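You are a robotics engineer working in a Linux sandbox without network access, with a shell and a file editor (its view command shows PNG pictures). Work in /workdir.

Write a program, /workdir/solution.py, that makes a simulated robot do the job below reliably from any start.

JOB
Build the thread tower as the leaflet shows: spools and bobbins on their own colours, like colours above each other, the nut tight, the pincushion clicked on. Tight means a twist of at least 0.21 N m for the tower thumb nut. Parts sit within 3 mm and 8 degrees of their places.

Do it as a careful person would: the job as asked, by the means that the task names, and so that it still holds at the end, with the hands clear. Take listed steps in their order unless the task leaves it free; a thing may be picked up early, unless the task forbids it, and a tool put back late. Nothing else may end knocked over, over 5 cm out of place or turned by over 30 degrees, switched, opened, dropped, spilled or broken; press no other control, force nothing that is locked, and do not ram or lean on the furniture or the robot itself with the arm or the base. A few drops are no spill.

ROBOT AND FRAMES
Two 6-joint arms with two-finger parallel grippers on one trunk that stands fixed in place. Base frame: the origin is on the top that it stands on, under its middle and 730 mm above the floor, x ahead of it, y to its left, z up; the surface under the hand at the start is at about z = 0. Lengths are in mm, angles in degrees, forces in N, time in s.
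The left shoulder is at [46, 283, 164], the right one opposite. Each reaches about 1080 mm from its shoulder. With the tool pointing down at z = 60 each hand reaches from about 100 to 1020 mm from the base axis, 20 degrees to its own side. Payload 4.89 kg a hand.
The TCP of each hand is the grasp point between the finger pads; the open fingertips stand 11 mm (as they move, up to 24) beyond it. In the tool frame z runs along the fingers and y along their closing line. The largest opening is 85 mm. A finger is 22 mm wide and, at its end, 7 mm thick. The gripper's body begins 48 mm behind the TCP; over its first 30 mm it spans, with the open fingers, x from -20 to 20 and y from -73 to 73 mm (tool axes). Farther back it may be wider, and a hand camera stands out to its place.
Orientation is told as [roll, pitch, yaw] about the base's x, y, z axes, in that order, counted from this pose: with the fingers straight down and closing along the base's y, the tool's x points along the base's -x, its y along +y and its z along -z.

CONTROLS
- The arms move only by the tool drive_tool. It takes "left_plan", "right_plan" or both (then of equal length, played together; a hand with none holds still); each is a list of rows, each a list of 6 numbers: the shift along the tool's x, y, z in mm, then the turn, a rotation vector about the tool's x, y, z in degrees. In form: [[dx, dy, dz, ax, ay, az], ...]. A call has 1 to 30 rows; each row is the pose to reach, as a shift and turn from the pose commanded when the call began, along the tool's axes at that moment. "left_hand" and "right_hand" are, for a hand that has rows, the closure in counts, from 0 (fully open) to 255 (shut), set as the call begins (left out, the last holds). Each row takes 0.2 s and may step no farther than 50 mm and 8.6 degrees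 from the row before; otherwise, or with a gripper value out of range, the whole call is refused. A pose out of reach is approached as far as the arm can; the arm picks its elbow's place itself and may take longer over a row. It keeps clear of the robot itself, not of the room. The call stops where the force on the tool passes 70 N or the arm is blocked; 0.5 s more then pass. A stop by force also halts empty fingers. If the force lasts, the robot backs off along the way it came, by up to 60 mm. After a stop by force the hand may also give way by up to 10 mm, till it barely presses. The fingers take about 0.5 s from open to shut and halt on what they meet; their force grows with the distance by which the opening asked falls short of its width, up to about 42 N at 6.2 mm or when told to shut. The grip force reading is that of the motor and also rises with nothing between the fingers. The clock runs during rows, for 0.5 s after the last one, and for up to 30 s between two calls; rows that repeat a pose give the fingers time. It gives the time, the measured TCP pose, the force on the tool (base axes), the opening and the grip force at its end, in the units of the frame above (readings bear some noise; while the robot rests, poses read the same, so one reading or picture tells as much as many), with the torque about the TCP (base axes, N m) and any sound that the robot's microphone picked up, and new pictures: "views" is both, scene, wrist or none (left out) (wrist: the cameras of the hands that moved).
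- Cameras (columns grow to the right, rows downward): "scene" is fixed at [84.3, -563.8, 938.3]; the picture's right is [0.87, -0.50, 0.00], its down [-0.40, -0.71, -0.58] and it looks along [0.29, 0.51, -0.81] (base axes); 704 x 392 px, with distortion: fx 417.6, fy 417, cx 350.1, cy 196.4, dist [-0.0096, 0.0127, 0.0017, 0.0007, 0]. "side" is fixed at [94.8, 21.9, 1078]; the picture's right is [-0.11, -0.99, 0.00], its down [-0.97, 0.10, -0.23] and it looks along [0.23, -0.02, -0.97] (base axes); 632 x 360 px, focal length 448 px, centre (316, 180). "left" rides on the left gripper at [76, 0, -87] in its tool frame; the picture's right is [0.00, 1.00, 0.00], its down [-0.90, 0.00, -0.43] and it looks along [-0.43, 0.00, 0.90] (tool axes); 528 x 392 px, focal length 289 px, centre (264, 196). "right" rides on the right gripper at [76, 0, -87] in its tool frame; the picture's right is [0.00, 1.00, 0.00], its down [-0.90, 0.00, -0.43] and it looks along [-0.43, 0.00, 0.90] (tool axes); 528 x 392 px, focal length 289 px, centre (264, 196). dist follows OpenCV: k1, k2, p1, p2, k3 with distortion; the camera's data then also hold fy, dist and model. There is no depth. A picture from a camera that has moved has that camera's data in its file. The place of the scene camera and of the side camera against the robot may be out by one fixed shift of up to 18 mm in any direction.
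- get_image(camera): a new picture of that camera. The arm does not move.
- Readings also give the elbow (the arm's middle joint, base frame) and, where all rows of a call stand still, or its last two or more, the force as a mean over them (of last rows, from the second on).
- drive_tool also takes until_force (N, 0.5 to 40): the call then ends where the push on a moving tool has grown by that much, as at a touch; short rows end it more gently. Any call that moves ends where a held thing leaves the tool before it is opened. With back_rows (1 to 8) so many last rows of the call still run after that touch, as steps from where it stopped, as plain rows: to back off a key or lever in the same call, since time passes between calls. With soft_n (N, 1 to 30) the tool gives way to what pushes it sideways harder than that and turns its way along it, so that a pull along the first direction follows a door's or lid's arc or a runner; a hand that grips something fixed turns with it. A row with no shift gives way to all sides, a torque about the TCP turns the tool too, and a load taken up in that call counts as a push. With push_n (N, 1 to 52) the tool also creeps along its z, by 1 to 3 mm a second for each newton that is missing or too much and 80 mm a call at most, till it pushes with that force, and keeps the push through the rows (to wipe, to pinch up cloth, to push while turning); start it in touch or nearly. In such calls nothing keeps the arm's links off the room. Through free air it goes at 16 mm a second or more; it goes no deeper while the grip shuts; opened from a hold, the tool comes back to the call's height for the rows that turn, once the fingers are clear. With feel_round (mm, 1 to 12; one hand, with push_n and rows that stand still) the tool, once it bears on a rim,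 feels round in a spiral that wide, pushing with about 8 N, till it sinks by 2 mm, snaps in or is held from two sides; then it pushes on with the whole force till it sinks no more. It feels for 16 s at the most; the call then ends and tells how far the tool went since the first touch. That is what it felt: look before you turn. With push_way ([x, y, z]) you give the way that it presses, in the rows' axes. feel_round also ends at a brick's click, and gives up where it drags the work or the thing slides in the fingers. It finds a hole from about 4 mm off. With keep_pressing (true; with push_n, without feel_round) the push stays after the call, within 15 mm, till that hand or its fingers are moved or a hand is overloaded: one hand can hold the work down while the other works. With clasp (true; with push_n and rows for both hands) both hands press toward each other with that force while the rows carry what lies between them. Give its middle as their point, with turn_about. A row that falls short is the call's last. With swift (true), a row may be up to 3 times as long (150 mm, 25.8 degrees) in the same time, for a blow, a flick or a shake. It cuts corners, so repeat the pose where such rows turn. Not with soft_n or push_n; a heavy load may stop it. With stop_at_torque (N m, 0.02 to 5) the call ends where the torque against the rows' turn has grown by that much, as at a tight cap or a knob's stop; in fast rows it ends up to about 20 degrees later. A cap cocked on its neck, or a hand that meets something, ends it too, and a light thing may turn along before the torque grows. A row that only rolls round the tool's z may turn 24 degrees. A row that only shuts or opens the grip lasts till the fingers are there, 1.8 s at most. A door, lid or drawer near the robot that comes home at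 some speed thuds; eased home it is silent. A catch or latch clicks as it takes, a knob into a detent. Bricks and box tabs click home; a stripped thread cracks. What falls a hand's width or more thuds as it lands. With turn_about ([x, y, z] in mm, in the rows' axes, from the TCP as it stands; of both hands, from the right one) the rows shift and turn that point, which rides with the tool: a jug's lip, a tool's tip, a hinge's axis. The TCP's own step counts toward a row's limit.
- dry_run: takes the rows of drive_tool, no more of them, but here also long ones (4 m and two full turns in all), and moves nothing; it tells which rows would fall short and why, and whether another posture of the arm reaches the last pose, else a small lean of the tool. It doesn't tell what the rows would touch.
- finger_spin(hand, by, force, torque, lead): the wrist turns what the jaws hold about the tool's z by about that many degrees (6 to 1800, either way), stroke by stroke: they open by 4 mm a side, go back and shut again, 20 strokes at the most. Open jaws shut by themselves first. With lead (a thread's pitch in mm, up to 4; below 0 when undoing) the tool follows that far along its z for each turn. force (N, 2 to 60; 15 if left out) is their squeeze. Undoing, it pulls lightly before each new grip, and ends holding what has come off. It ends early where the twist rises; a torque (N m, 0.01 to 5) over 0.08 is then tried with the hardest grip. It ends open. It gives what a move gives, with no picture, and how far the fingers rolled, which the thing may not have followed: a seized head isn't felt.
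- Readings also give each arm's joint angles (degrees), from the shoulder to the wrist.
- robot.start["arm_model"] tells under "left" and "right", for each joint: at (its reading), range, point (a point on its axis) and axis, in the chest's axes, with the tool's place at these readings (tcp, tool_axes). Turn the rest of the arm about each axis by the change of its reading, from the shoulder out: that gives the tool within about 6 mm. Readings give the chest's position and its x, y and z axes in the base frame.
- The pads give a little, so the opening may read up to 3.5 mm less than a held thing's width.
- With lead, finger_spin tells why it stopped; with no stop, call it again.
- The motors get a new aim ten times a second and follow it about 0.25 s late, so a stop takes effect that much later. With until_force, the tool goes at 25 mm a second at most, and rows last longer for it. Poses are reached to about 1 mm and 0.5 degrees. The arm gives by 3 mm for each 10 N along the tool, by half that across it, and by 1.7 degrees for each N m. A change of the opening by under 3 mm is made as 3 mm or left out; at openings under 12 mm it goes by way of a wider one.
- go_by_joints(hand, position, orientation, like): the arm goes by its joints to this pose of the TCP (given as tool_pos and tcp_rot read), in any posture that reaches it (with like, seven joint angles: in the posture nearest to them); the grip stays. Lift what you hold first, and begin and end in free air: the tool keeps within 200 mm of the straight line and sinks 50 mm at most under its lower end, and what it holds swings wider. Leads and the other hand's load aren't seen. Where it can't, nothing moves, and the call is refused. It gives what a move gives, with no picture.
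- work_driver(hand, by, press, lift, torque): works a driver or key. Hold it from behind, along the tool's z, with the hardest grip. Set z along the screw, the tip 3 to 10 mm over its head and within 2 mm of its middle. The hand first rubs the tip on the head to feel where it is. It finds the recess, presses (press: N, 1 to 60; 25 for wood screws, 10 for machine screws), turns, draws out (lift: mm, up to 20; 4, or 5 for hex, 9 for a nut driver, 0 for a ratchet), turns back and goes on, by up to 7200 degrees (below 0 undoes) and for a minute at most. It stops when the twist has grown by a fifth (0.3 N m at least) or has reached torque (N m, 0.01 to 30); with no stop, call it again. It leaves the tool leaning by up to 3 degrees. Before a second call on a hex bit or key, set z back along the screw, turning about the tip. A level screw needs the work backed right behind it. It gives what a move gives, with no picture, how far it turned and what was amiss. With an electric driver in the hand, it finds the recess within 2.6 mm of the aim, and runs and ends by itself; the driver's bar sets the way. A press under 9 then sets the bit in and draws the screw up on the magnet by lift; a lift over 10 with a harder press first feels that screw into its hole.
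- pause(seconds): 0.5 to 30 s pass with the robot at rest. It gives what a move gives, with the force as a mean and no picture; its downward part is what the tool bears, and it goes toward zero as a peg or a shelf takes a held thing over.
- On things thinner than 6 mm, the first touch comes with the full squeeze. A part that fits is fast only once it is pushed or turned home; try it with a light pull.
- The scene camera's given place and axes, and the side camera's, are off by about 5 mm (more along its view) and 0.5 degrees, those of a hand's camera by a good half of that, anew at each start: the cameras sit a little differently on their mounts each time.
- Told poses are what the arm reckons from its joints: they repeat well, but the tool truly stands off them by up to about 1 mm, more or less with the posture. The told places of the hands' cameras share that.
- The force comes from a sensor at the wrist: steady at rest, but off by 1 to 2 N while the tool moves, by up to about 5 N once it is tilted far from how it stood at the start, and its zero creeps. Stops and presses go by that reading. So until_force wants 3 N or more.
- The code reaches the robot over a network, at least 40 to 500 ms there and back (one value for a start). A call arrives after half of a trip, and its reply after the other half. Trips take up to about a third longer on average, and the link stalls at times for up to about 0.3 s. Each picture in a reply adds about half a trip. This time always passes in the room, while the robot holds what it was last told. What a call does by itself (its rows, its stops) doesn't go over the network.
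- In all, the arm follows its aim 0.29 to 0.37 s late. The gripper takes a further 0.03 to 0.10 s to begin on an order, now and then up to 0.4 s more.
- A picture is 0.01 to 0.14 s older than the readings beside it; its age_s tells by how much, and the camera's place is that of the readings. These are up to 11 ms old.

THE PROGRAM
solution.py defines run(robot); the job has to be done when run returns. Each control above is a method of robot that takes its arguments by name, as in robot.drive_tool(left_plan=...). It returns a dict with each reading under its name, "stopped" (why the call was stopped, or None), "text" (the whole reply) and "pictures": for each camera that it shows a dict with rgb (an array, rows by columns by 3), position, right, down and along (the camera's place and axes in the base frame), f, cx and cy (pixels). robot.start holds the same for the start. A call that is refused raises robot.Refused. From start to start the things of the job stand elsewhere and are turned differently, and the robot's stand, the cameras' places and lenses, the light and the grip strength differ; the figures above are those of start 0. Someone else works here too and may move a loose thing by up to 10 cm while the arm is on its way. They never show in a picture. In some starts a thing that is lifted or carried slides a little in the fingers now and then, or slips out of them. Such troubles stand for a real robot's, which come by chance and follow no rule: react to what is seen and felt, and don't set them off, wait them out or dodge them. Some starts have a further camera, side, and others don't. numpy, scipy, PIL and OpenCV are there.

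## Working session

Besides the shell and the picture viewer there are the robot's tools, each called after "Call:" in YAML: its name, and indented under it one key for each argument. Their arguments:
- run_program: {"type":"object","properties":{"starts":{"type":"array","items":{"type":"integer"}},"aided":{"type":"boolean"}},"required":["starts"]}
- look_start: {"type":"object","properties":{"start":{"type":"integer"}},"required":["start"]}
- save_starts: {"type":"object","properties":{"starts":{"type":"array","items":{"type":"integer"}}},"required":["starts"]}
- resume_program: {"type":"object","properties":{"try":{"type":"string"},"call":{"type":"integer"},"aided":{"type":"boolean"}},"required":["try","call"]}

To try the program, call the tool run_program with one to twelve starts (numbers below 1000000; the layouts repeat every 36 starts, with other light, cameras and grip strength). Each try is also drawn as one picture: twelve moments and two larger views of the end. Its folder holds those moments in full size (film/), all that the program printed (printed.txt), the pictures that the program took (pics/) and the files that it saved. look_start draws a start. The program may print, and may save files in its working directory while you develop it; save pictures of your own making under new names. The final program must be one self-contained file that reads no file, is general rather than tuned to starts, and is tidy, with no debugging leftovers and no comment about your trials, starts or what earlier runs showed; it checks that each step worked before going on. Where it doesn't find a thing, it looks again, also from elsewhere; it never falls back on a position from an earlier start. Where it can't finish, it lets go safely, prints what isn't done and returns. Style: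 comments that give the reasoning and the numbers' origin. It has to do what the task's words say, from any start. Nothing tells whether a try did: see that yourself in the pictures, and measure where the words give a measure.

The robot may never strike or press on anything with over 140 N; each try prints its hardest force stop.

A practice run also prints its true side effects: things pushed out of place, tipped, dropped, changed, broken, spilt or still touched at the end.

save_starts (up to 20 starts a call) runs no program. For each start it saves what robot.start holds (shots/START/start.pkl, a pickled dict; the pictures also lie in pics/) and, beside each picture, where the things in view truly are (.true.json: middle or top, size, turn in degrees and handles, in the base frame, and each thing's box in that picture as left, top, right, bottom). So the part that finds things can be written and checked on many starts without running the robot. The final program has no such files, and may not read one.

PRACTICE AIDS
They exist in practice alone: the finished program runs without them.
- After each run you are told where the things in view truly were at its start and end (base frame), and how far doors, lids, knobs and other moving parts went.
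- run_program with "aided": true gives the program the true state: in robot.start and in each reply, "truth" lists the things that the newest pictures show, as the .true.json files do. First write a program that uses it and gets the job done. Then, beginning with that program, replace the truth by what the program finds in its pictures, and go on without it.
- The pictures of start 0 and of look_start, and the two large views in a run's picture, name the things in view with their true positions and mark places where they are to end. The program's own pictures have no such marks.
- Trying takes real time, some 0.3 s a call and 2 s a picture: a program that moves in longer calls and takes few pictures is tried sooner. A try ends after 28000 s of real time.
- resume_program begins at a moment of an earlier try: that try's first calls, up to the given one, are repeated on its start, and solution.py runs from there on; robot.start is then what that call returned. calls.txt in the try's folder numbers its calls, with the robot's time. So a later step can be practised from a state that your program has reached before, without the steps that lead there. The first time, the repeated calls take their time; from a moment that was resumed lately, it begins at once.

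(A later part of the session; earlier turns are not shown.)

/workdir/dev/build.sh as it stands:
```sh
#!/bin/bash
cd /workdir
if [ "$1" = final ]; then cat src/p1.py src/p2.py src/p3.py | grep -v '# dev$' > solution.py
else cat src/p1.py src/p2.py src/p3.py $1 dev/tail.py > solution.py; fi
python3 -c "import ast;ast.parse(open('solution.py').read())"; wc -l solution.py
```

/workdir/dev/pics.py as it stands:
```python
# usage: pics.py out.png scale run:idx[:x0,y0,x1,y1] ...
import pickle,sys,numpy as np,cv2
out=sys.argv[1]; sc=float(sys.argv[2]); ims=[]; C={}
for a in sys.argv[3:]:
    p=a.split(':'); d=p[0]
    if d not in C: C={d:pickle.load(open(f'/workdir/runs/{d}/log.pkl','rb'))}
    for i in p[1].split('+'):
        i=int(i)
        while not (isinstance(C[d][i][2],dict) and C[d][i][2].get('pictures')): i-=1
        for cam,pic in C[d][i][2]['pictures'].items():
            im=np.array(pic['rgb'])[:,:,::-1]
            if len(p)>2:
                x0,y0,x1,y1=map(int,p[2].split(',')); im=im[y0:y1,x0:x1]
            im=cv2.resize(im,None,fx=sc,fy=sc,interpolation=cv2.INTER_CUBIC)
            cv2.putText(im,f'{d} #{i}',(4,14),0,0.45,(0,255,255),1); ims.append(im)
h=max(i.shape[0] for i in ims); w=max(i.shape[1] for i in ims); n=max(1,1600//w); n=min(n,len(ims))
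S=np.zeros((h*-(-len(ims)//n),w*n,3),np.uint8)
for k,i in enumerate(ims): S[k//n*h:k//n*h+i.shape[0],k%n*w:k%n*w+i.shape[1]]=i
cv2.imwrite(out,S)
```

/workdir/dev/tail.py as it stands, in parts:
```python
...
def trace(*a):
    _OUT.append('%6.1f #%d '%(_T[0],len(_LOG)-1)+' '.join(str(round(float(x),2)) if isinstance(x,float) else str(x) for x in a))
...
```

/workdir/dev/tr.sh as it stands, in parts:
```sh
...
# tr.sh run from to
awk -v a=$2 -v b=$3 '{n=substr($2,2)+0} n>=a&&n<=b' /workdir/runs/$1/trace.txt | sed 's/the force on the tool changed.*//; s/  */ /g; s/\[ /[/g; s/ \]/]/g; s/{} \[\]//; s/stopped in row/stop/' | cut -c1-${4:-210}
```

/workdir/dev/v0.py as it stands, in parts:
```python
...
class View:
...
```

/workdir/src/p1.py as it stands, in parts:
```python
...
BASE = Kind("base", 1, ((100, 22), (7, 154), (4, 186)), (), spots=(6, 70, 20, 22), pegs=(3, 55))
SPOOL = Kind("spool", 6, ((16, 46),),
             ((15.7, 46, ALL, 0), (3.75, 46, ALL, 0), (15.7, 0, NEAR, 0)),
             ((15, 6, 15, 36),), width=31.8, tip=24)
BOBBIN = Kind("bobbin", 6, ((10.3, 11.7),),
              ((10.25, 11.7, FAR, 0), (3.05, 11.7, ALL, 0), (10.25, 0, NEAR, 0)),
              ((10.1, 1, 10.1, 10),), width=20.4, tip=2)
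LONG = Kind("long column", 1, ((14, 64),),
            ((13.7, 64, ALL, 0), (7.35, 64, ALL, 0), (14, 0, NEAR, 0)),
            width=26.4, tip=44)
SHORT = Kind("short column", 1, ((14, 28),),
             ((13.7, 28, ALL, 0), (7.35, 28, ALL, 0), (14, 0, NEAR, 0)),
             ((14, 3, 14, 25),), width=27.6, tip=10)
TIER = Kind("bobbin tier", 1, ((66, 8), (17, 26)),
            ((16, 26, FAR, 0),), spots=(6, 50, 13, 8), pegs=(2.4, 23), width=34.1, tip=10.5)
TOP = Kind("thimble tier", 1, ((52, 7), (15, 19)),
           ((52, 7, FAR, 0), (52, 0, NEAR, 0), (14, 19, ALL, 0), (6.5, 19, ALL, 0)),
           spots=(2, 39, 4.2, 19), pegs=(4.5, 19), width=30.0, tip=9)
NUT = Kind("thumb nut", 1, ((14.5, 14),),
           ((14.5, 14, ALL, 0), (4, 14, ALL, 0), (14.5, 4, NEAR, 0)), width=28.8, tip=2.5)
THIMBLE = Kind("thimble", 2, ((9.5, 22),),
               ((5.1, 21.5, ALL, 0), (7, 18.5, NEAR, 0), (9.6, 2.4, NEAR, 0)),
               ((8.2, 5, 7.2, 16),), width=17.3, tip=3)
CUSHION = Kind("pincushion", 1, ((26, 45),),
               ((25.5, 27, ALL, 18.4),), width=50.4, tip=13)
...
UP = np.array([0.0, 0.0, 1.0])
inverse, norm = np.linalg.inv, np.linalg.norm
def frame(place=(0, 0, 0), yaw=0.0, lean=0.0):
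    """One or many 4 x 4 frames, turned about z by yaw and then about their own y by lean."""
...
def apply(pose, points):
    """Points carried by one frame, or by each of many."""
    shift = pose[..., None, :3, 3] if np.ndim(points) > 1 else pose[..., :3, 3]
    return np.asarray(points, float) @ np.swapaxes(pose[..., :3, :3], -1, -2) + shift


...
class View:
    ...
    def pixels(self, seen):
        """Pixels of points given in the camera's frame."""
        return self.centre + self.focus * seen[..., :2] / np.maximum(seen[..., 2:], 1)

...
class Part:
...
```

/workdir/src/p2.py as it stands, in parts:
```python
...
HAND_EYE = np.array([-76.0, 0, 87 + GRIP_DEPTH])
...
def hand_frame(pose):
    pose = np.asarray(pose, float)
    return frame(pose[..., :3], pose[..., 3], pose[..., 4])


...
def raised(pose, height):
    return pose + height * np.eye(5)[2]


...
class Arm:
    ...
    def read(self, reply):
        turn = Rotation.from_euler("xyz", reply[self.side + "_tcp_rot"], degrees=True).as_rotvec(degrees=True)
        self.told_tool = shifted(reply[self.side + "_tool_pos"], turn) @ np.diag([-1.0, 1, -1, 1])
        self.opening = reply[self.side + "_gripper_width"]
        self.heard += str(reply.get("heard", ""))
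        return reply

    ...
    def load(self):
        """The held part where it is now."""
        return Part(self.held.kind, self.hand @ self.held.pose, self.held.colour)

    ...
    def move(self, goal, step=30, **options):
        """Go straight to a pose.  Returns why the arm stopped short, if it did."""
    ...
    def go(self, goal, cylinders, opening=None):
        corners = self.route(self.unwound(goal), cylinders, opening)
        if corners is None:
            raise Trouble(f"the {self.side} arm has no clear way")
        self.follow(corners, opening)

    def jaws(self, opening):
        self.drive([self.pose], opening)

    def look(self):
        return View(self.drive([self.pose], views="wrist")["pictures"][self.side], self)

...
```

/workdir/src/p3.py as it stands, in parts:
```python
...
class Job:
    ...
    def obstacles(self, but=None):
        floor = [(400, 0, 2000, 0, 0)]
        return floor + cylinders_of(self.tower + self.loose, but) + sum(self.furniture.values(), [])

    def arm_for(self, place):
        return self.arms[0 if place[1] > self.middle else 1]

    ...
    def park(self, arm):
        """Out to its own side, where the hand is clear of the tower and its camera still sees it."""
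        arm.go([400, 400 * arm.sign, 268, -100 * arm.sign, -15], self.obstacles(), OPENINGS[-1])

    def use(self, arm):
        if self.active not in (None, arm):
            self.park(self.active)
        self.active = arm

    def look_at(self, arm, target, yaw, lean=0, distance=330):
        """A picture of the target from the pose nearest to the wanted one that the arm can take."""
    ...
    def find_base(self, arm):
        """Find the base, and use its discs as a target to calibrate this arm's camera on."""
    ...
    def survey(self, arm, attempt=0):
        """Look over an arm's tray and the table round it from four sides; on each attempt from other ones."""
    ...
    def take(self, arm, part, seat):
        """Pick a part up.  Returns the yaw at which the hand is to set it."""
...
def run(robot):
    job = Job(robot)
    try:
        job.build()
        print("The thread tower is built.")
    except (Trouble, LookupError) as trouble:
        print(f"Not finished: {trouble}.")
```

View /workdir/tmp/a.png

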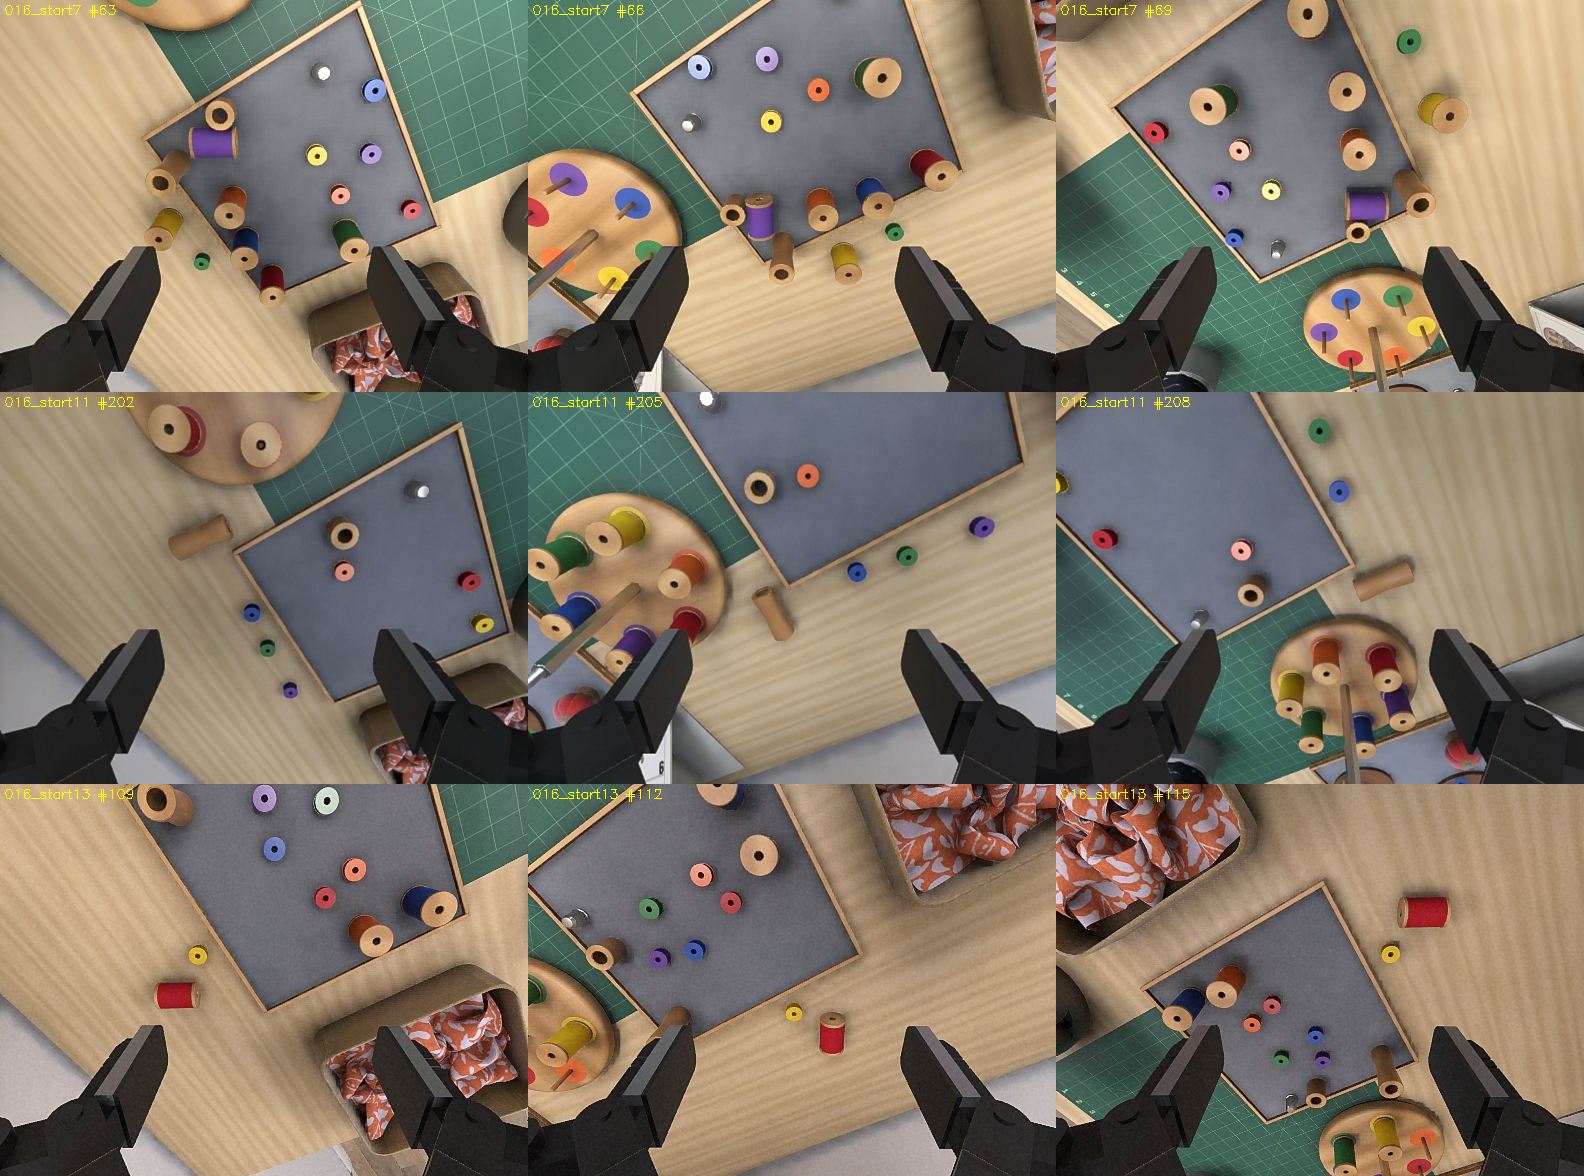

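```bash
cd /workdir && cat > dev/slides.py <<'EOF'
import sys,re,glob,numpy as np
def arrs(l): return [np.array(list(map(float,m.split()))) for m in re.findall(r'\[([-\d\. e]+)\]',l)]
n=0
for f in sorted(sum((glob.glob(f'/workdir/runs/{a}*/trace.txt') for a in sys.argv[1:]),[])):
    L=[l.strip() for l in open(f) if ' hold ' in l]
    for a,b in zip(L[::2],L[1::2]):
        n+=1
        qa,qb=(float(re.search(r'q (-?[\d.]+)',x)[1]) for x in (a,b)); A=arrs(b)
        t=re.search(r'tilt (\d+)',b)
        if (t and (int(t[1])>1 or np.abs(A[2][[0,2]]).max()>1.9)) or qb>qa+0.14 or qa<0.55:
            print(f.split('/')[3][4:],re.sub(r'\s+',' ',b.split(' ',1)[1]).replace('hold ',''),'near q',qa)
print(n)
EOF
python3 dev/slides.py 016 | cut -c1-170
```

```text
start10 #109 green spool [-3.7 -0.37 4.93] [-0. -3.12 0. ] q 0.40 shown 0.82 TRUE [ 2. 0.5 -6.9] tilt 1 near q 0.35
start10 #411 thimble [-2.31 -2.01 2.11] [-0. 0.48 0. ] q 0.55 shown 0.87 near q 0.5
start10 #430 thimble [ 1.08 0.11 -0.4 ] [0. 0.21 0. ] q 0.51 shown 0.92 near q 0.46
start10 #448 pincushion [-0.45 -1.8 1.01] [-0. -1.02 0. ] q 0.68 shown 0.71 near q 0.45
start11 #80 purple spool [1.8 0.11 1.31] [-0. -3.78 -0. ] q 0.76 shown 0.85 TRUE [ 2.4 -1. 0.4] tilt 0 near q 0.84
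start11 #97 blue spool [ 3.55 0.2 -2.91] [ 0. -3.27 0. ] q 0.86 shown 0.81 TRUE [ 0.4 -1.5 -1.1] tilt 0 near q 0.69
start11 #119 green spool [2.71 0.24 2.11] [-0. -5.2 0. ] q 0.74 shown 0.81 TRUE [ 2.5 -1.2 0.1] tilt 1 near q 0.82
start11 #135 orange spool [ 0.66 0.05 -0.7 ] [-0. 0.47 -0. ] q 0.74 shown 0.82 TRUE [ 2. -0.2 0.2] tilt 0 near q 0.69
start11 #151 red spool [-0.63 -0.11 2.26] [-0. -2.95 -0. ] q 0.74 shown 0.81 TRUE [ 2.9 -0.4 0.2] tilt 0 near q 0.8
start11 #165 long column [ 0.78 0.16 -0.05] [-0. 0.18 -0. ] q 0.80 shown 0.86 TRUE [2. 0.1 0.5] tilt 0 near q 0.79
start12 #216 bobbin tier [ 1.41 -2. 0.23] [ 0. -0.12 0.17] q 0.92 shown 0.72 TRUE [ 2.4 -0.2 -0.5] tilt 0 dyaw -0.3 near q 0.92
start12 #314 green bobbin [ 1.24 -0.05 -1.27] [0. 0.12 0. ] q 0.92 shown 0.78 TRUE [-2.1 0.2 -0.3] tilt 0 near q 0.89
start12 #364 red bobbin [ 1.02 -0.05 2.19] [-0. -3.46 -0. ] q 0.90 shown 0.88 TRUE [-0.3 1.4 -0.3] tilt 0 near q 0.63
start12 #439 thimble tier [ 1.81 -1.21 -0.96] [-0. 0.7 0.54] q 0.67 shown 0.86 near q 0.4
start2 #64 purple spool [0.53 0.69 0.53] [ 0. -0.61 0. ] q 0.89 shown 0.82 TRUE [2. 0.2 0.4] tilt 0 near q 0.83
start2 #229 long column [-4.06 -0.64 4.19] [-0. -2.76 -0. ] q 0.56 shown 0.85 TRUE [4.8 1.4 2.3] tilt 9 near q 0.42
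start2 #316 purple bobbin [-0.47 -0.23 -0.06] [ 0. -0.87 -0. ] q 0.84 shown 0.78 TRUE [-2.5 0.6 0.5] tilt 0 near q 0.82
start2 #380 short column [2.2 0.51 0.9 ] [ 0. -4.78 0. ] q 0.58 shown 0.90 TRUE [-0.6 -1.8 0.3] tilt 0 near q 0.42
start5 #488 thimble [0.12 0.38 0.93] [-0. -0.07 -0. ] q 0.51 shown 0.90 near q 0.51
start6 #63 green spool [ 0.99 -0.39 1.21] [ 0. -0.82 0. ] q 0.78 shown 0.81 TRUE [2.2 0.5 0.4] tilt 0 near q 0.73
start9 #159 yellow spool [ 1. -0.42 1.02] [-0. -1.36 -0. ] q 0.86 shown 0.82 TRUE [0.4 1.5 0.6] tilt 1 near q 0.7
185
```

```bash
cd /workdir && cat > dev/x_drop.py <<'EOF'


def _build(self):
    global LEANS
    left, right = self.arms
    self.park(left)
    self.tower = [self.find_base(right)]
    self.middle = self.base.place[1]
    self.survey(right)
    base = self.find_base(left)
    left.offset = self.base.place - base.place
    self.survey(left)
    lay = abs(self.middle + 39) < 4
    rng = np.random.default_rng(int(abs(self.base.place[0]) * 10))
    todo = [p for k in (BOBBIN, THIMBLE, SHORT, LONG, SPOOL, NUT, CUSHION, TOP, TIER) for p in self.loose if p.kind is k and (p.colour is None or p.colour < (3 if k is BOBBIN else 1))]
    shots = []
    for part in todo:
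        try:
            arm = self.arm_for(part.place); self.use(arm)
            LEANS = (-30, -20, 0, 20, 40) if not part.kind.spots else (0,)
            self.take(arm, part, part.pose)
            start = arm.pose
            if lay and not part.kind.spots:
                g = raised(start, 70); g[4] += 90 if g[4] < -15 else -60
                arm.go(g, self.obstacles())
                g[2] = 10
                arm.move(g, step=5, until_force=4)
            else:
                g = raised(start, rng.uniform(50, 90)); g[4] += rng.uniform(20, 60) * (1 if g[4] < 10 else -1) * (0.4 if part.kind.spots else 1)
                arm.move(raised(start, g[2] - start[2])); arm.move(g)
            arm.held = None
            arm.jaws(part.kind.width + 20)
            arm.move(raised(arm.pose, 70))
            place = part.place * [1, 1, 0]
            ids = []
            for yaw, d in ((60, 340), (-30, 340), (-120, 340), (-75, 230), (15, 230), (105, 230)):
                self.look_at(arm, place, yaw * arm.sign, 0, d); ids.append(len(_LOG) - 1)
            shots.append((part.name, arm.side, place, ids))
            trace("SHOT", shots[-1])
        except Trouble as t:
            trace("TROUBLE", t); arm.held = None; arm.jaws(85)
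    _LOG.append(("meta", {}, dict(shots=shots, cal={a.side: (a.mount, a.offset) for a in self.arms}, base=self.base.pose)))
Job.build = _build
EOF
dev/build.sh dev/x_drop.py
```

```text
1323 solution.py
```

Call:
run_program:
  starts: [0,2,5,10]
  aided: true

```text
start 0: the program ran to its end; ended at 538 s after 336 calls; force stops 0; side effects: none; picture: runs/017_start0/film.png
truly, at the start (base frame, mm): thread tower base middle [320.0, -40.0, 93.0], turned -90.0 degrees; wooden spool middle [432.0, 312.0, 30.0], turned 177.0 degrees; matching bobbin middle [361.0, 239.0, 13.0], turned 133.0 degrees; wooden spool middle [358.0, 326.0, 30.0], turned -90.0 degrees; matching bobbin middle [295.0, 226.0, 13.0], turned -179.0 degrees; wooden spool middle [400.0, 186.0, 30.0], turned -31.0 degrees; matching bobbin middle [238.0, 326.0, 13.0], turned -90.0 degrees; wooden spool middle [261.0, 177.0, 30.0], turned -101.0 degrees; matching bobbin middle [486.0, 170.0, 6.0], turned -153.0 degrees; wooden spool middle [422.0, 260.0, 30.0], turned -90.0 degrees; matching bobbin middle [229.0, 221.0, 13.0], turned -171.0 degrees; wooden spool middle [489.0, 251.0, 23.0], turned -58.0 degrees; matching bobbin middle [307.0, 295.0, 13.0], turned -56.0 degrees; long column middle [395.0, 132.0, 39.0], turned -3.0 degrees; short column middle [342.0, 132.0, 21.0], turned -90.0 degrees; bobbin tier middle [412.0, -382.0, 20.0], turned -90.0 degrees
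truly, at the end (base frame, mm): thread tower base middle [320.0, -40.0, 93.0], turned -90.0 degrees; wooden spool middle [432.0, 312.0, 30.0], turned 177.0 degrees; matching bobbin middle [361.0, 239.0, 13.0], turned 133.0 degrees; wooden spool middle [351.0, 326.0, 22.0], turned -32.0 degrees; matching bobbin middle [295.0, 204.0, 13.0], turned 175.0 degrees; wooden spool middle [400.0, 186.0, 30.0], turned -31.0 degrees; matching bobbin middle [238.0, 325.0, 13.0], turned -90.0 degrees; wooden spool middle [261.0, 177.0, 30.0], turned -99.0 degrees; matching bobbin middle [467.0, 207.0, 10.0], turned 123.0 degrees; wooden spool middle [422.0, 260.0, 30.0], turned -90.0 degrees; matching bobbin middle [229.0, 221.0, 13.0], turned -171.0 degrees; wooden spool middle [489.0, 251.0, 23.0], turned -58.0 degrees; matching bobbin middle [307.0, 295.0, 13.0], turned -56.0 degrees; long column middle [395.0, 132.0, 39.0], turned -3.0 degrees; short column middle [356.0, 136.0, 21.0], turned -89.0 degrees; bobbin tier middle [415.0, -367.0, 20.0], turned -90.0 degrees
The thread tower is built.

start 2: the program ran to its end; ended at 553 s after 381 calls; force stops 0; side effects: none; picture: runs/017_start2/film.png
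truly, at the start (base frame, mm): thread tower base middle [308.0, -30.0, 93.0], turned -88.0 degrees; wooden spool middle [366.0, 260.0, 30.0], turned -8.0 degrees; matching bobbin middle [238.0, 260.0, 13.0], turned -90.0 degrees; wooden spool middle [488.0, 225.0, 23.0], turned -2.0 degrees; matching bobbin middle [318.0, 258.0, 13.0], turned 110.0 degrees; wooden spool middle [493.0, 294.0, 23.0], turned 112.0 degrees; matching bobbin middle [395.0, 194.0, 13.0], turned 20.0 degrees; wooden spool middle [312.0, 319.0, 30.0], turned -65.0 degrees; matching bobbin middle [348.0, 216.0, 13.0], turned -43.0 degrees; wooden spool middle [422.0, 260.0, 30.0], turned -90.0 degrees; matching bobbin middle [272.0, 196.0, 13.0], turned 3.0 degrees; wooden spool middle [477.0, 147.0, 23.0], turned -31.0 degrees; matching bobbin middle [435.0, 198.0, 13.0], turned -147.0 degrees; long column middle [381.0, 117.0, 39.0], turned -64.0 degrees; short column middle [329.0, 117.0, 21.0], turned 106.0 degrees; bobbin tier middle [412.0, -382.0, 20.0], turned -90.0 degrees
truly, at the end (base frame, mm): thread tower base middle [308.0, -30.0, 93.0], turned -88.0 degrees; wooden spool middle [366.0, 260.0, 30.0], turned -8.0 degrees; matching bobbin middle [235.0, 263.0, 13.0], turned -92.0 degrees; wooden spool middle [528.0, 179.0, 15.0], turned 88.0 degrees; matching bobbin middle [247.0, 247.0, 18.0], turned -61.0 degrees; wooden spool middle [493.0, 294.0, 23.0], turned 112.0 degrees; matching bobbin middle [393.0, 263.0, 17.0], turned -37.0 degrees; wooden spool middle [312.0, 319.0, 30.0], turned -65.0 degrees; matching bobbin middle [348.0, 216.0, 13.0], turned -43.0 degrees; wooden spool middle [422.0, 260.0, 30.0], turned -90.0 degrees; matching bobbin middle [272.0,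 196.0, 13.0], turned 3.0 degrees; wooden spool middle [477.0, 147.0, 23.0], turned -31.0 degrees; matching bobbin middle [435.0, 198.0, 13.0], turned -147.0 degrees; long column middle [318.0, 167.0, 20.0], turned -5.0 degrees; short column middle [332.0, 104.0, 25.0], turned 140.0 degrees; bobbin tier middle [414.0, -377.0, 20.0], turned -88.0 degrees
The thread tower is built.

start 5: the program ran to its end; ended at 686 s after 395 calls; force stops 0; side effects: none; picture: runs/017_start5/film.png
truly, at the start (base frame, mm): thread tower base middle [310.0, 71.0, 93.0], turned -92.0 degrees; wooden spool middle [491.0, 267.0, 23.0], turned -130.0 degrees; matching bobbin middle [485.0, 329.0, 6.0], turned 172.0 degrees; wooden spool middle [320.0, 428.0, 30.0], turned -17.0 degrees; matching bobbin middle [224.0, 250.0, 13.0], turned 177.0 degrees; wooden spool middle [416.0, 426.0, 30.0], turned -151.0 degrees; matching bobbin middle [287.0, 370.0, 13.0], turned 50.0 degrees; wooden spool middle [492.0, 425.0, 23.0], turned 104.0 degrees; matching bobbin middle [296.0, 294.0, 13.0], turned -90.0 degrees; wooden spool middle [422.0, 360.0, 30.0], turned -90.0 degrees; matching bobbin middle [260.0, 418.0, 13.0], turned -33.0 degrees; wooden spool middle [358.0, 294.0, 30.0], turned -90.0 degrees; matching bobbin middle [289.0, 260.0, 13.0], turned -95.0 degrees; long column middle [415.0, 232.0, 39.0], turned -90.0 degrees; short column middle [370.0, 226.0, 21.0], turned -77.0 degrees; bobbin tier middle [412.0, -282.0, 20.0], turned -90.0 degrees
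truly, at the end (base frame, mm): thread tower base middle [310.0, 71.0, 93.0], turned -92.0 degrees; wooden spool middle [491.0, 267.0, 23.0], turned -130.0 degrees; matching bobbin middle [485.0, 329.0, 6.0], turned 172.0 degrees; wooden spool middle [360.0, 383.0, 22.0], turned 49.0 degrees; matching bobbin middle [323.0, 267.0, 13.0], turned 30.0 degrees; wooden spool middle [416.0, 426.0, 30.0], turned -151.0 degrees; matching bobbin middle [349.0, 246.0, 13.0], turned 39.0 degrees; wooden spool middle [492.0, 425.0, 23.0], turned 104.0 degrees; matching bobbin middle [273.0, 214.0, 13.0], turned -166.0 degrees; wooden spool middle [422.0, 360.0, 30.0], turned -90.0 degrees; matching bobbin middle [260.0, 418.0, 13.0], turned -33.0 degrees; wooden spool middle [358.0, 294.0, 30.0], turned -90.0 degrees; matching bobbin middle [289.0, 259.0, 13.0], turned -95.0 degrees; long column middle [422.0, 278.0, 21.0], turned -141.0 degrees; short column middle [366.0, 212.0, 20.0], turned 94.0 degrees; bobbin tier middle [412.0, -277.0, 20.0], turned -90.0 degrees
The thread tower is built.

start 10: the program ran to its end; ended at 636 s after 397 calls; force stops 0; side effects: none; picture: runs/017_start10/film.png
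truly, at the start (base frame, mm): thread tower base middle [316.0, -32.0, 93.0], turned -85.0 degrees; wooden spool middle [282.0, 206.0, 30.0], turned -176.0 degrees; matching bobbin middle [277.0, 152.0, 13.0], turned 168.0 degrees; wooden spool middle [287.0, 286.0, 30.0], turned -172.0 degrees; matching bobbin middle [296.0, 246.0, 13.0], turned -87.0 degrees; wooden spool middle [492.0, 285.0, 23.0], turned 82.0 degrees; matching bobbin middle [225.0, 254.0, 13.0], turned 35.0 degrees; wooden spool middle [343.0, 276.0, 30.0], turned -89.0 degrees; matching bobbin middle [493.0, 156.0, 6.0], turned 38.0 degrees; wooden spool middle [422.0, 260.0, 30.0], turned -90.0 degrees; matching bobbin middle [393.0, 320.0, 13.0], turned -115.0 degrees; wooden spool middle [405.0, 199.0, 30.0], turned 82.0 degrees; matching bobbin middle [556.0, 102.0, 6.0], turned 120.0 degrees; long column middle [389.0, 141.0, 39.0], turned -155.0 degrees; short column middle [342.0, 132.0, 21.0], turned -90.0 degrees; bobbin tier middle [412.0, -382.0, 20.0], turned -90.0 degrees
truly, at the end (base frame, mm): thread tower base middle [316.0, -32.0, 93.0], turned -85.0 degrees; wooden spool middle [280.0, 202.0, 30.0], turned 176.0 degrees; matching bobbin middle [277.0, 152.0, 13.0], turned 168.0 degrees; wooden spool middle [311.0, 221.0, 22.0], turned -162.0 degrees; matching bobbin middle [346.0, 246.0, 17.0], turned -1.0 degrees; wooden spool middle [492.0, 285.0, 23.0], turned 82.0 degrees; matching bobbin middle [275.0, 225.0, 17.0], turned -140.0 degrees; wooden spool middle [343.0, 276.0, 30.0], turned -89.0 degrees; matching bobbin middle [430.0, 201.0, 17.0], turned -83.0 degrees; wooden spool middle [422.0, 260.0, 30.0], turned -90.0 degrees; matching bobbin middle [393.0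, 320.0, 13.0], turned -114.0 degrees; wooden spool middle [404.0, 200.0, 30.0], turned 83.0 degrees; matching bobbin middle [556.0, 102.0, 6.0], turned 120.0 degrees; long column middle [413.0, 151.0, 20.0], turned 156.0 degrees; short column middle [370.0, 205.0, 20.0], turned 6.0 degrees; bobbin tier middle [415.0, -373.0, 20.0], turned -90.0 degrees
The thread tower is built.
```

```bash
cd /workdir && for s in 0 2 5 10; do echo == $s; grep -h "SHOT\|TROUBLE\|CRASH" runs/017_start$s/trace.txt | sed 's/array//; s/  */ /g' | cut -c1-140; done; cat dev/viz.py | head -40; python3 - <<'EOF'
import pickle,subprocess
args=[]
for s in (0,2,5,10):
    L=pickle.load(open(f'/workdir/runs/017_start{s}/log.pkl','rb'))
    sh=L[-1][2]['shots']
    ids=[x[3] for x in sh if x[0]=='pincushion']
    if ids: args.append(f'017_start{s}:'+'+'.join(map(str,ids[0][3:])))
subprocess.run(['python3','dev/pics.py','tmp/a.png','1']+args)
EOF
```

```text
== 0
 139.7 #86 SHOT ('green bobbin', 'left', ([485.51, 172.02, 0. ]), [71, 74, 77, 80, 83, 86])
 185.7 #116 SHOT ('orange bobbin', 'left', ([294.66, 228.34, 0. ]), [101, 104, 107, 110, 113, 116])
 195.2 #127 TROUBLE the left arm has no clear way
 208.2 #134 TROUBLE the fingers met something beside the thimble
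 270.0 #171 SHOT ('thimble', 'right', ([ 309.31, -384.59, 0. ]), [156, 159, 162, 165, 168, 171])
 283.1 #178 TROUBLE the short column has been moved
 289.2 #182 TROUBLE the short column has been moved
 344.4 #217 SHOT ('orange spool', 'left', ([357.91, 328.41, 0. ]), [202, 205, 208, 211, 214, 217])
 404.9 #252 SHOT ('thumb nut', 'right', ([ 315.7 , -332.91, 0. ]), [237, 240, 243, 246, 249, 252])
 455.3 #282 SHOT ('pincushion', 'right', ([ 419.4, -239.9, 0. ]), [267, 270, 273, 276, 279, 282])
 495.6 #309 SHOT ('thimble tier', 'right', ([ 274.27, -244.27, 0. ]), [294, 297, 300, 303, 306, 309])
 537.6 #336 SHOT ('bobbin tier', 'right', ([ 411.18, -381.5 , 0. ]), [321, 324, 327, 330, 333, 336])
== 2
 125.9 #83 SHOT ('yellow bobbin', 'left', ([393.52, 194.94, 0. ]), [68, 71, 74, 77, 80, 83])
 164.2 #110 SHOT ('orange bobbin', 'left', ([316.94, 259. , 0. ]), [95, 98, 101, 104, 107, 110])
 173.5 #115 TROUBLE the red bobbin has been moved
 216.3 #144 SHOT ('thimble', 'left', ([258.5 , 132.68, 0. ]), [129, 132, 135, 138, 141, 144])
 264.0 #174 SHOT ('thimble', 'right', ([ 309.83, -389.07, 0. ]), [159, 162, 165, 168, 171, 174])
 313.2 #205 SHOT ('short column', 'left', ([327.63, 117.78, 0. ]), [190, 193, 196, 199, 202, 205])
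 350.0 #232 SHOT ('long column', 'left', ([379.63, 117.65, 0. ]), [217, 220, 223, 226, 229, 232])
 389.0 #259 SHOT ('orange spool', 'left', ([486.06, 225.79, 0. ]), [244, 247, 250, 253, 256, 259])
 439.8 #299 SHOT ('thumb nut', 'right', ([ 260.12, -357.32, 0. ]), [274, 277, 280, 289, 292, 299])
 480.0 #327 SHOT ('pincushion', 'right', ([ 419.02, -240.02, 0. ]), [312, 315, 318, 321, 324, 327])
 516.4 #354 SHOT ('thimble tier', 'right', ([ 282.54, -231.73, 0. ]), [339, 342, 345, 348, 351, 354])
 553.3 #381 SHOT ('bobbin tier', 'right', ([ 410.45, -380.98, 0. ]), [366, 369, 372, 375, 378, 381])
== 5
 140.7 #80 SHOT ('yellow bobbin', 'left', ([286.26, 370.88, 0. ]), [65, 68, 71, 74, 77, 80])
 186.6 #108 SHOT ('green bobbin', 'left', ([295.72, 295.62, 0. ]), [93, 96, 99, 102, 105, 108])
 234.3 #136 SHOT ('orange bobbin', 'left', ([222.96, 250.76, 0. ]), [121, 124, 127, 130, 133, 136])
 286.4 #164 SHOT ('thimble', 'left', ([301.96, 220.76, 0. ]), [149, 152, 155, 158, 161, 164])
 344.8 #195 SHOT ('thimble', 'right', ([ 292.05, -230.34, 0. ]), [180, 183, 186, 189, 192, 195])
 400.4 #226 SHOT ('short column', 'left', ([370.29, 225.18, 0. ]), [211, 214, 217, 220, 223, 226])
 446.1 #254 SHOT ('long column', 'left', ([414.06, 233.69, 0. ]), [239, 242, 245, 248, 251, 254])
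 491.9 #281 SHOT ('orange spool', 'left', ([319.2 , 429.66, 0. ]), [266, 269, 272, 275, 278, 281])
 549.0 #312 SHOT ('thumb nut', 'right', ([ 244.76, -268.63, 0. ]), [297, 300, 303, 306, 309, 312])
 595.2 #340 SHOT ('pincushion', 'right', ([ 274.97, -329.15, 0. ]), [325, 328, 331, 334, 337, 340])
 640.2 #367 SHOT ('thimble tier', 'right', ([ 273.71, -144. , 0. ]), [352, 355, 358, 361, 364, 367])
 686.1 #395 SHOT ('bobbin tier', 'right', ([ 411.03, -280.87, 0. ]), [380, 383, 386, 389, 392, 395])
== 10
 136.5 #81 SHOT ('green bobbin', 'left', ([493.59, 156.45, 0. ]), [66, 69, 72, 75, 78, 81])
 184.0 #110 SHOT ('yellow bobbin', 'left', ([225.48, 254.95, 0. ]), [95, 98, 101, 104, 107, 110])
 237.5 #140 SHOT ('orange bobbin', 'left', ([297.49, 246.86, 0. ]), [125, 128, 131, 134, 137, 140])
 287.2 #168 SHOT ('thimble', 'left', ([302.26, 114.93, 0. ]), [153, 156, 159, 162, 165, 168])
 346.7 #222 SHOT ('thimble', 'right', ([ 238.84, -321.04, 0. ]), [183, 186, 189, 198, 201, 222])
 404.8 #254 SHOT ('short column', 'left', ([343.54, 132.74, 0. ]), [239, 242, 245, 248, 251, 254])
 447.3 #281 SHOT ('long column', 'left', ([389.63, 141.84, 0. ]), [266, 269, 272, 275, 278, 281])
 491.5 #308 SHOT ('orange spool', 'left', ([288.1, 286.4, 0. ]), [293, 296, 299, 302, 305, 308])
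 544.2 #338 SHOT ('thumb nut', 'right', ([ 307.03, -389.03, 0. ]), [323, 326, 329, 332, 335, 338])
 548.0 #341 TROUBLE the pincushion has been moved
 592.9 #370 SHOT ('thimble tier', 'right', ([ 276.14, -244.04, 0. ]), [355, 358, 361, 364, 367, 370])
 636.1 #397 SHOT ('bobbin tier', 'right', ([ 412.9 , -381.22, 0. ]), [382, 385, 388, 391, 394, 397])
import numpy as np, cv2
from v0 import sheet
def overlay(M,view,kind,pose,size=240,cyl=(),gain=1.0,dots=True,raw=None):
    e=M.outline(kind,M.apply(M.inverse(pose),view.eye)); P=M.apply(pose,e[0]); sh=view.shows(P,cyl)
    uv=view.pixels(M.apply(M.inverse(view.pose),P)); c=(uv.min(0)+uv.max(0))/2; h=np.ptp(uv,axis=0).max()*.65+4; k=size/2/h
    A=np.array([[-k,0,size/2+k*c[0]],[0,-k,size/2+k*c[1]]])
    src=view.rgb if raw is None else raw.astype(np.float32)
    im=np.clip(cv2.warpAffine(src,A,(size,size),flags=cv2.INTER_CUBIC)*gain,0,255).astype(np.uint8)[...,::-1].copy()
    if dots:
      for u,s in zip(uv,sh): cv2.circle(im,tuple(np.round(A@np.r_[u,1]).astype(int).tolist()),1,(0,255,255) if s else (0,0,255),-1)
    return im
```

View /workdir/tmp/a.png

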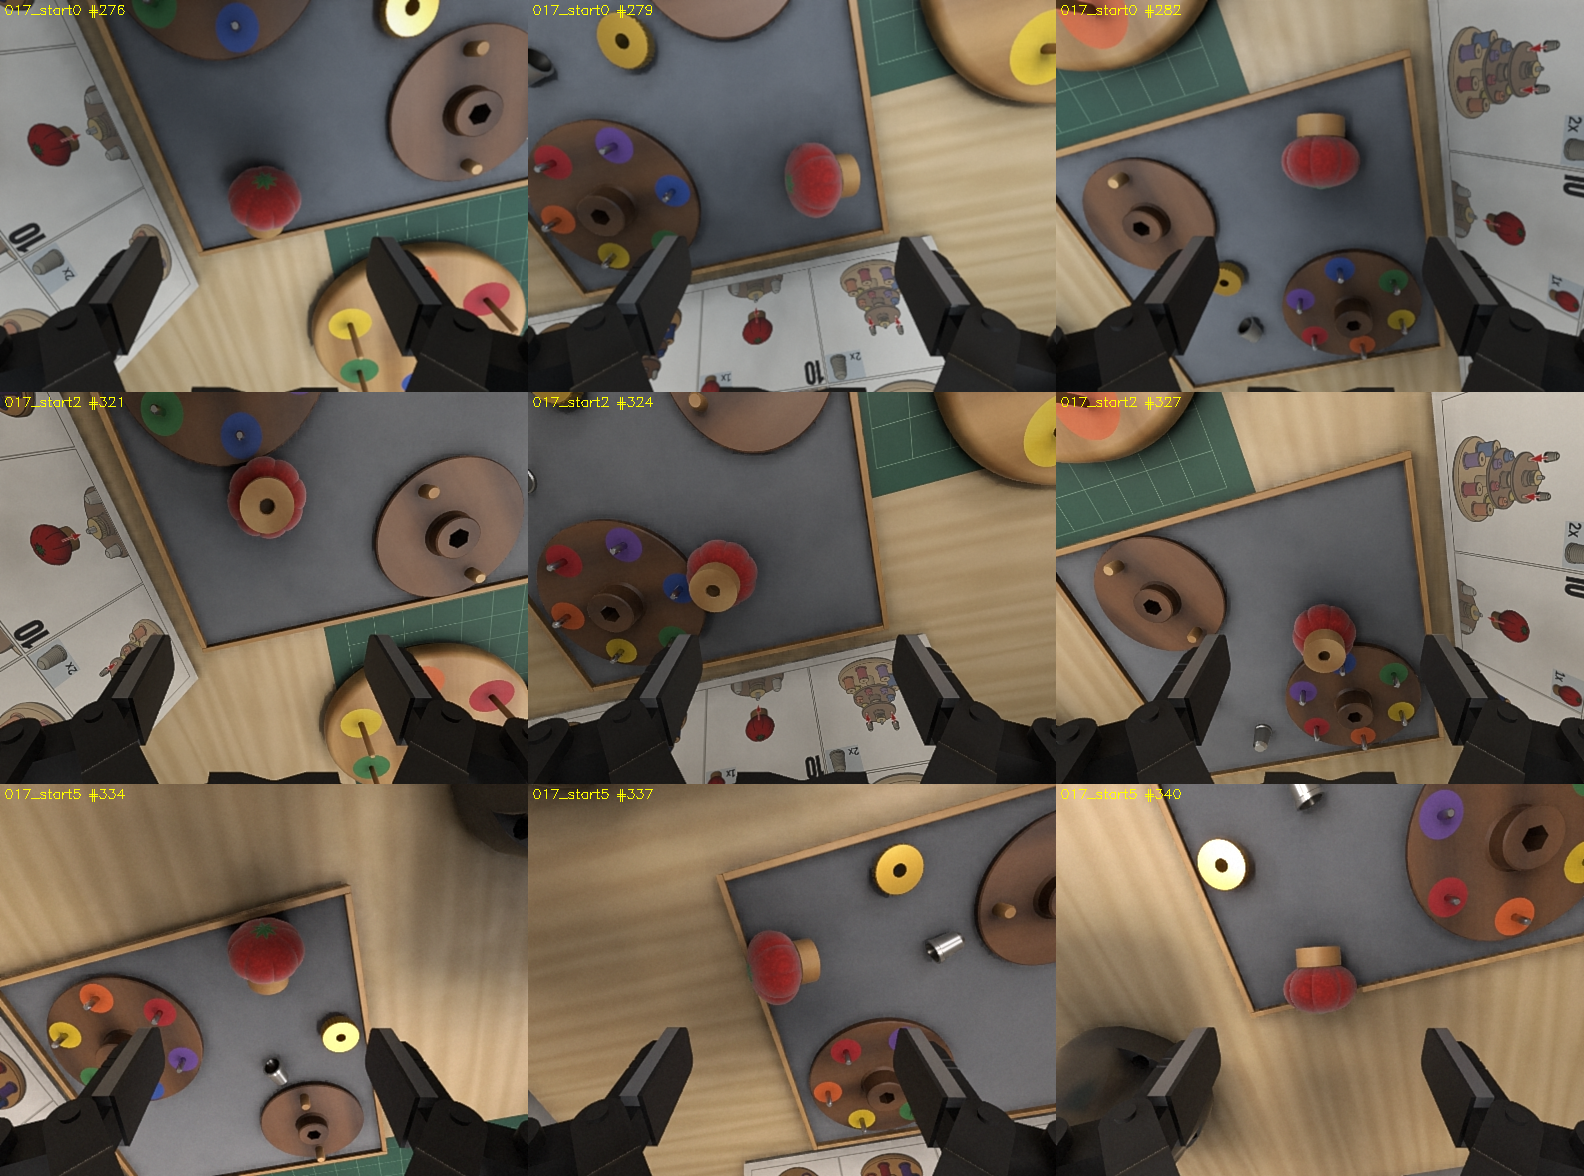

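```bash
cd /workdir && cat dev/v0.py | grep -A12 "def sheet" ; cat > dev/ld.py <<'EOF'
import sys,pickle,types,numpy as np,cv2
sys.path.insert(0,'/workdir/dev')
np.set_printoptions(precision=2,suppress=True,linewidth=200)
M=types.ModuleType('M'); sys.modules['M']=M
exec(compile(''.join(open(f'/workdir/src/p{i}.py').read() for i in (1,2,3)),'sol','exec'),M.__dict__)
M.trace=lambda *a:None; M.truth=lambda *a:''; M.extras=lambda r:''
def log(run): return pickle.load(open(f'/workdir/runs/{run}/log.pkl','rb'))
def view(L,i,cal):
    o=L[i][2]; side=list(o['pictures'])[0]
    a=M.Arm.__new__(M.Arm); a.side=side; a.heard=''; a.mount,a.offset=cal[side]; a.read(o)
    v=M.View(o['pictures'][side],a); v.raw=np.array(o['pictures'][side]['rgb']); v.truth=o.get('truth'); return v
def crop(v,p,half,size=260,gain=1.3):
    c=v.pixels(M.apply(M.inverse(v.pose),p)); h=half*v.focus/M.norm(v.eye-p); k=size/2/h
    A=np.array([[k,0,size/2-k*c[0]],[0,k,size/2-k*c[1]]])
    return np.clip(cv2.warpAffine(v.raw.astype(np.float32),A,(size,size),flags=cv2.INTER_CUBIC)*gain,0,255).astype(np.uint8)[...,::-1].copy()
def sheet(ims,n,out='/workdir/tmp/a.png'):
    ims=list(ims)+[np.zeros_like(ims[0])]*(-len(ims)%n)
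    cv2.imwrite(out,np.vstack([np.hstack(ims[i:i+n]) for i in range(0,len(ims),n)]))
from viz import overlay
EOF
python3 - <<'EOF'
import sys; sys.path.insert(0,'/workdir/dev')
from ld import *
ims=[]
for s,names in ((5,['long column','short column','orange spool']),(10,['long column','orange bobbin','green bobbin'])):
    L=log(f'017_start{s}'); meta=L[-1][2]
    for name,side,place,ids in meta['shots']:
        if name in names:
            vs=[view(L,i,meta['cal']) for i in ids[3:]]
            t=min((x for v in vs for x in v.truth if name.split()[-1]==x['name'].split()[-1] and (name.split()[-1]!='column' or name==x['name']) and x['tilt']>30),key=lambda x:M.norm(x['centre']-place))
            print(name,t['centre'],t['tilt'],t['size'])
            ims+=[crop(v,np.array(t['centre']),max(t['size'])*.75) for v in vs]
    print(sorted({(x['name'],x['tilt']) for n,k,o in L if isinstance(o,dict) for x in o.get('truth') or []}))
sheet(ims,6)
EOF
```

```text
def sheet(ims,path,W=1500):
    rows=[[]]
    for im in ims:
        if rows[-1] and sum(i.shape[1] for i in rows[-1])+im.shape[1]>W: rows.append([])
        rows[-1].append(im)
    H=sum(max(i.shape[0] for i in r) for r in rows); W=max(sum(i.shape[1] for i in r) for r in rows)
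    o=np.zeros((H,W,3),np.uint8);y=0
    for r in rows:
        x=0
        for i in r: o[y:y+i.shape[0],x:x+i.shape[1]]=i; x+=i.shape[1]
        y+=max(i.shape[0] for i in r)
    cv2.imwrite(path,o)
short column [378.0, 215.0, 20.0] 90 [28.0, 26.0, 28.0]
long column [422.0, 278.0, 21.0] 90 [28.0, 26.0, 64.0]
orange spool [360.0, 383.0, 22.0] 90 [32.0, 30.0, 46.0]
[('bobbin tier', 0), ('long column', 0), ('long column', 90), ('matching bobbin', 0), ('matching bobbin', 180), ('short column', 0), ('short column', 90), ('thread tower base', 0), ('wooden spool', 0), ('wooden spool', 90)]
green bobbin [430.0, 196.0, 17.0] 90 [20.0, 20.0, 12.0]
orange bobbin [281.0, 230.0, 17.0] 90 [20.0, 20.0, 12.0]
long column [413.0, 151.0, 20.0] 90 [28.0, 26.0, 64.0]
[('bobbin tier', 0), ('long column', 0), ('long column', 90), ('matching bobbin', 0), ('matching bobbin', 90), ('short column', 0), ('short column', 90), ('thread tower base', 0), ('wooden spool', 0), ('wooden spool', 90)]
```

View /workdir/tmp/a.png

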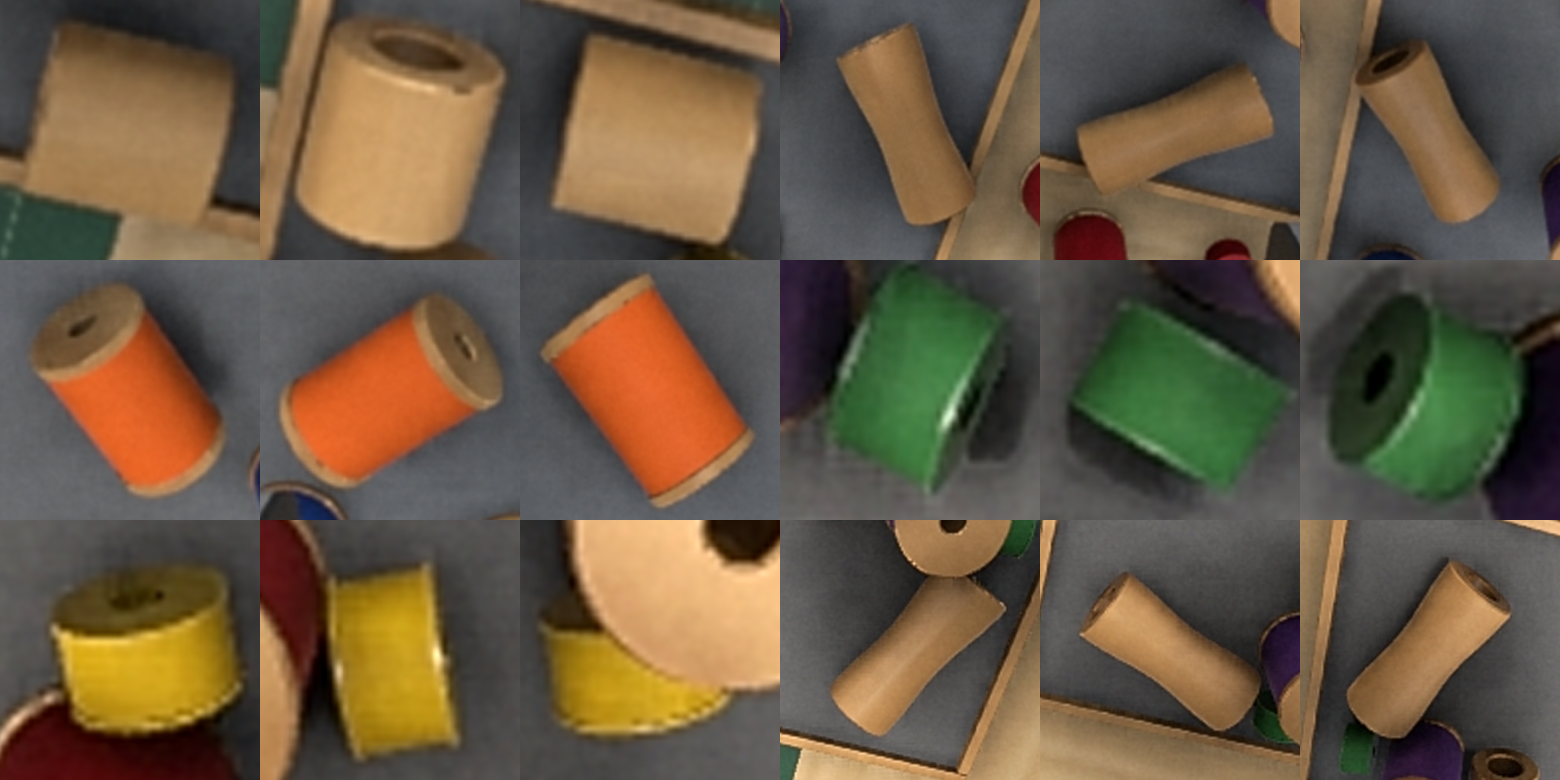

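```bash
cd /workdir && cat > dev/x_side.py <<'EOF'


def _build(self):
    left, right = self.arms
    place = np.array([316.0, -32, 0])
    self.tower = [Part(BASE, frame(place, -85))]
    self.tower.append(Part(CUSHION, frame(place + 177 * UP)))
    self.tower.append(Part(TOP, frame(place + 150 * UP)))
    for arm, yaws in ((left, (-40, 0, 30)),):
        for yaw in yaws:
            for lean, z in ((-35, 170), (-60, 170), (-70, 160)):
                pose = np.r_[0, 0, 0, yaw, lean].astype(float)
                sight = 200 * np.array([np.sin(np.radians(20)), 0, -np.cos(np.radians(20))])
                pose[:3] = place + z * UP - apply(hand_frame(pose), HAND_EYE + sight)
                pose[3] -= 90
                pose[:3] = place + frame(yaw=-90)[:3, :3] @ (pose[:3] - place)
                try:
                    arm.go(pose, self.obstacles(), 85.2)
                    arm.look(); trace("SHOT", pose)
                except Trouble as t:
                    trace("TROUBLE", t, pose)
Job.build = _build
EOF
dev/build.sh dev/x_side.py; tail -2 runs/016_start10/calls.txt
```

```text
1302 solution.py
460 987.0 s drive_tool
461 988.3 s drive_tool
```

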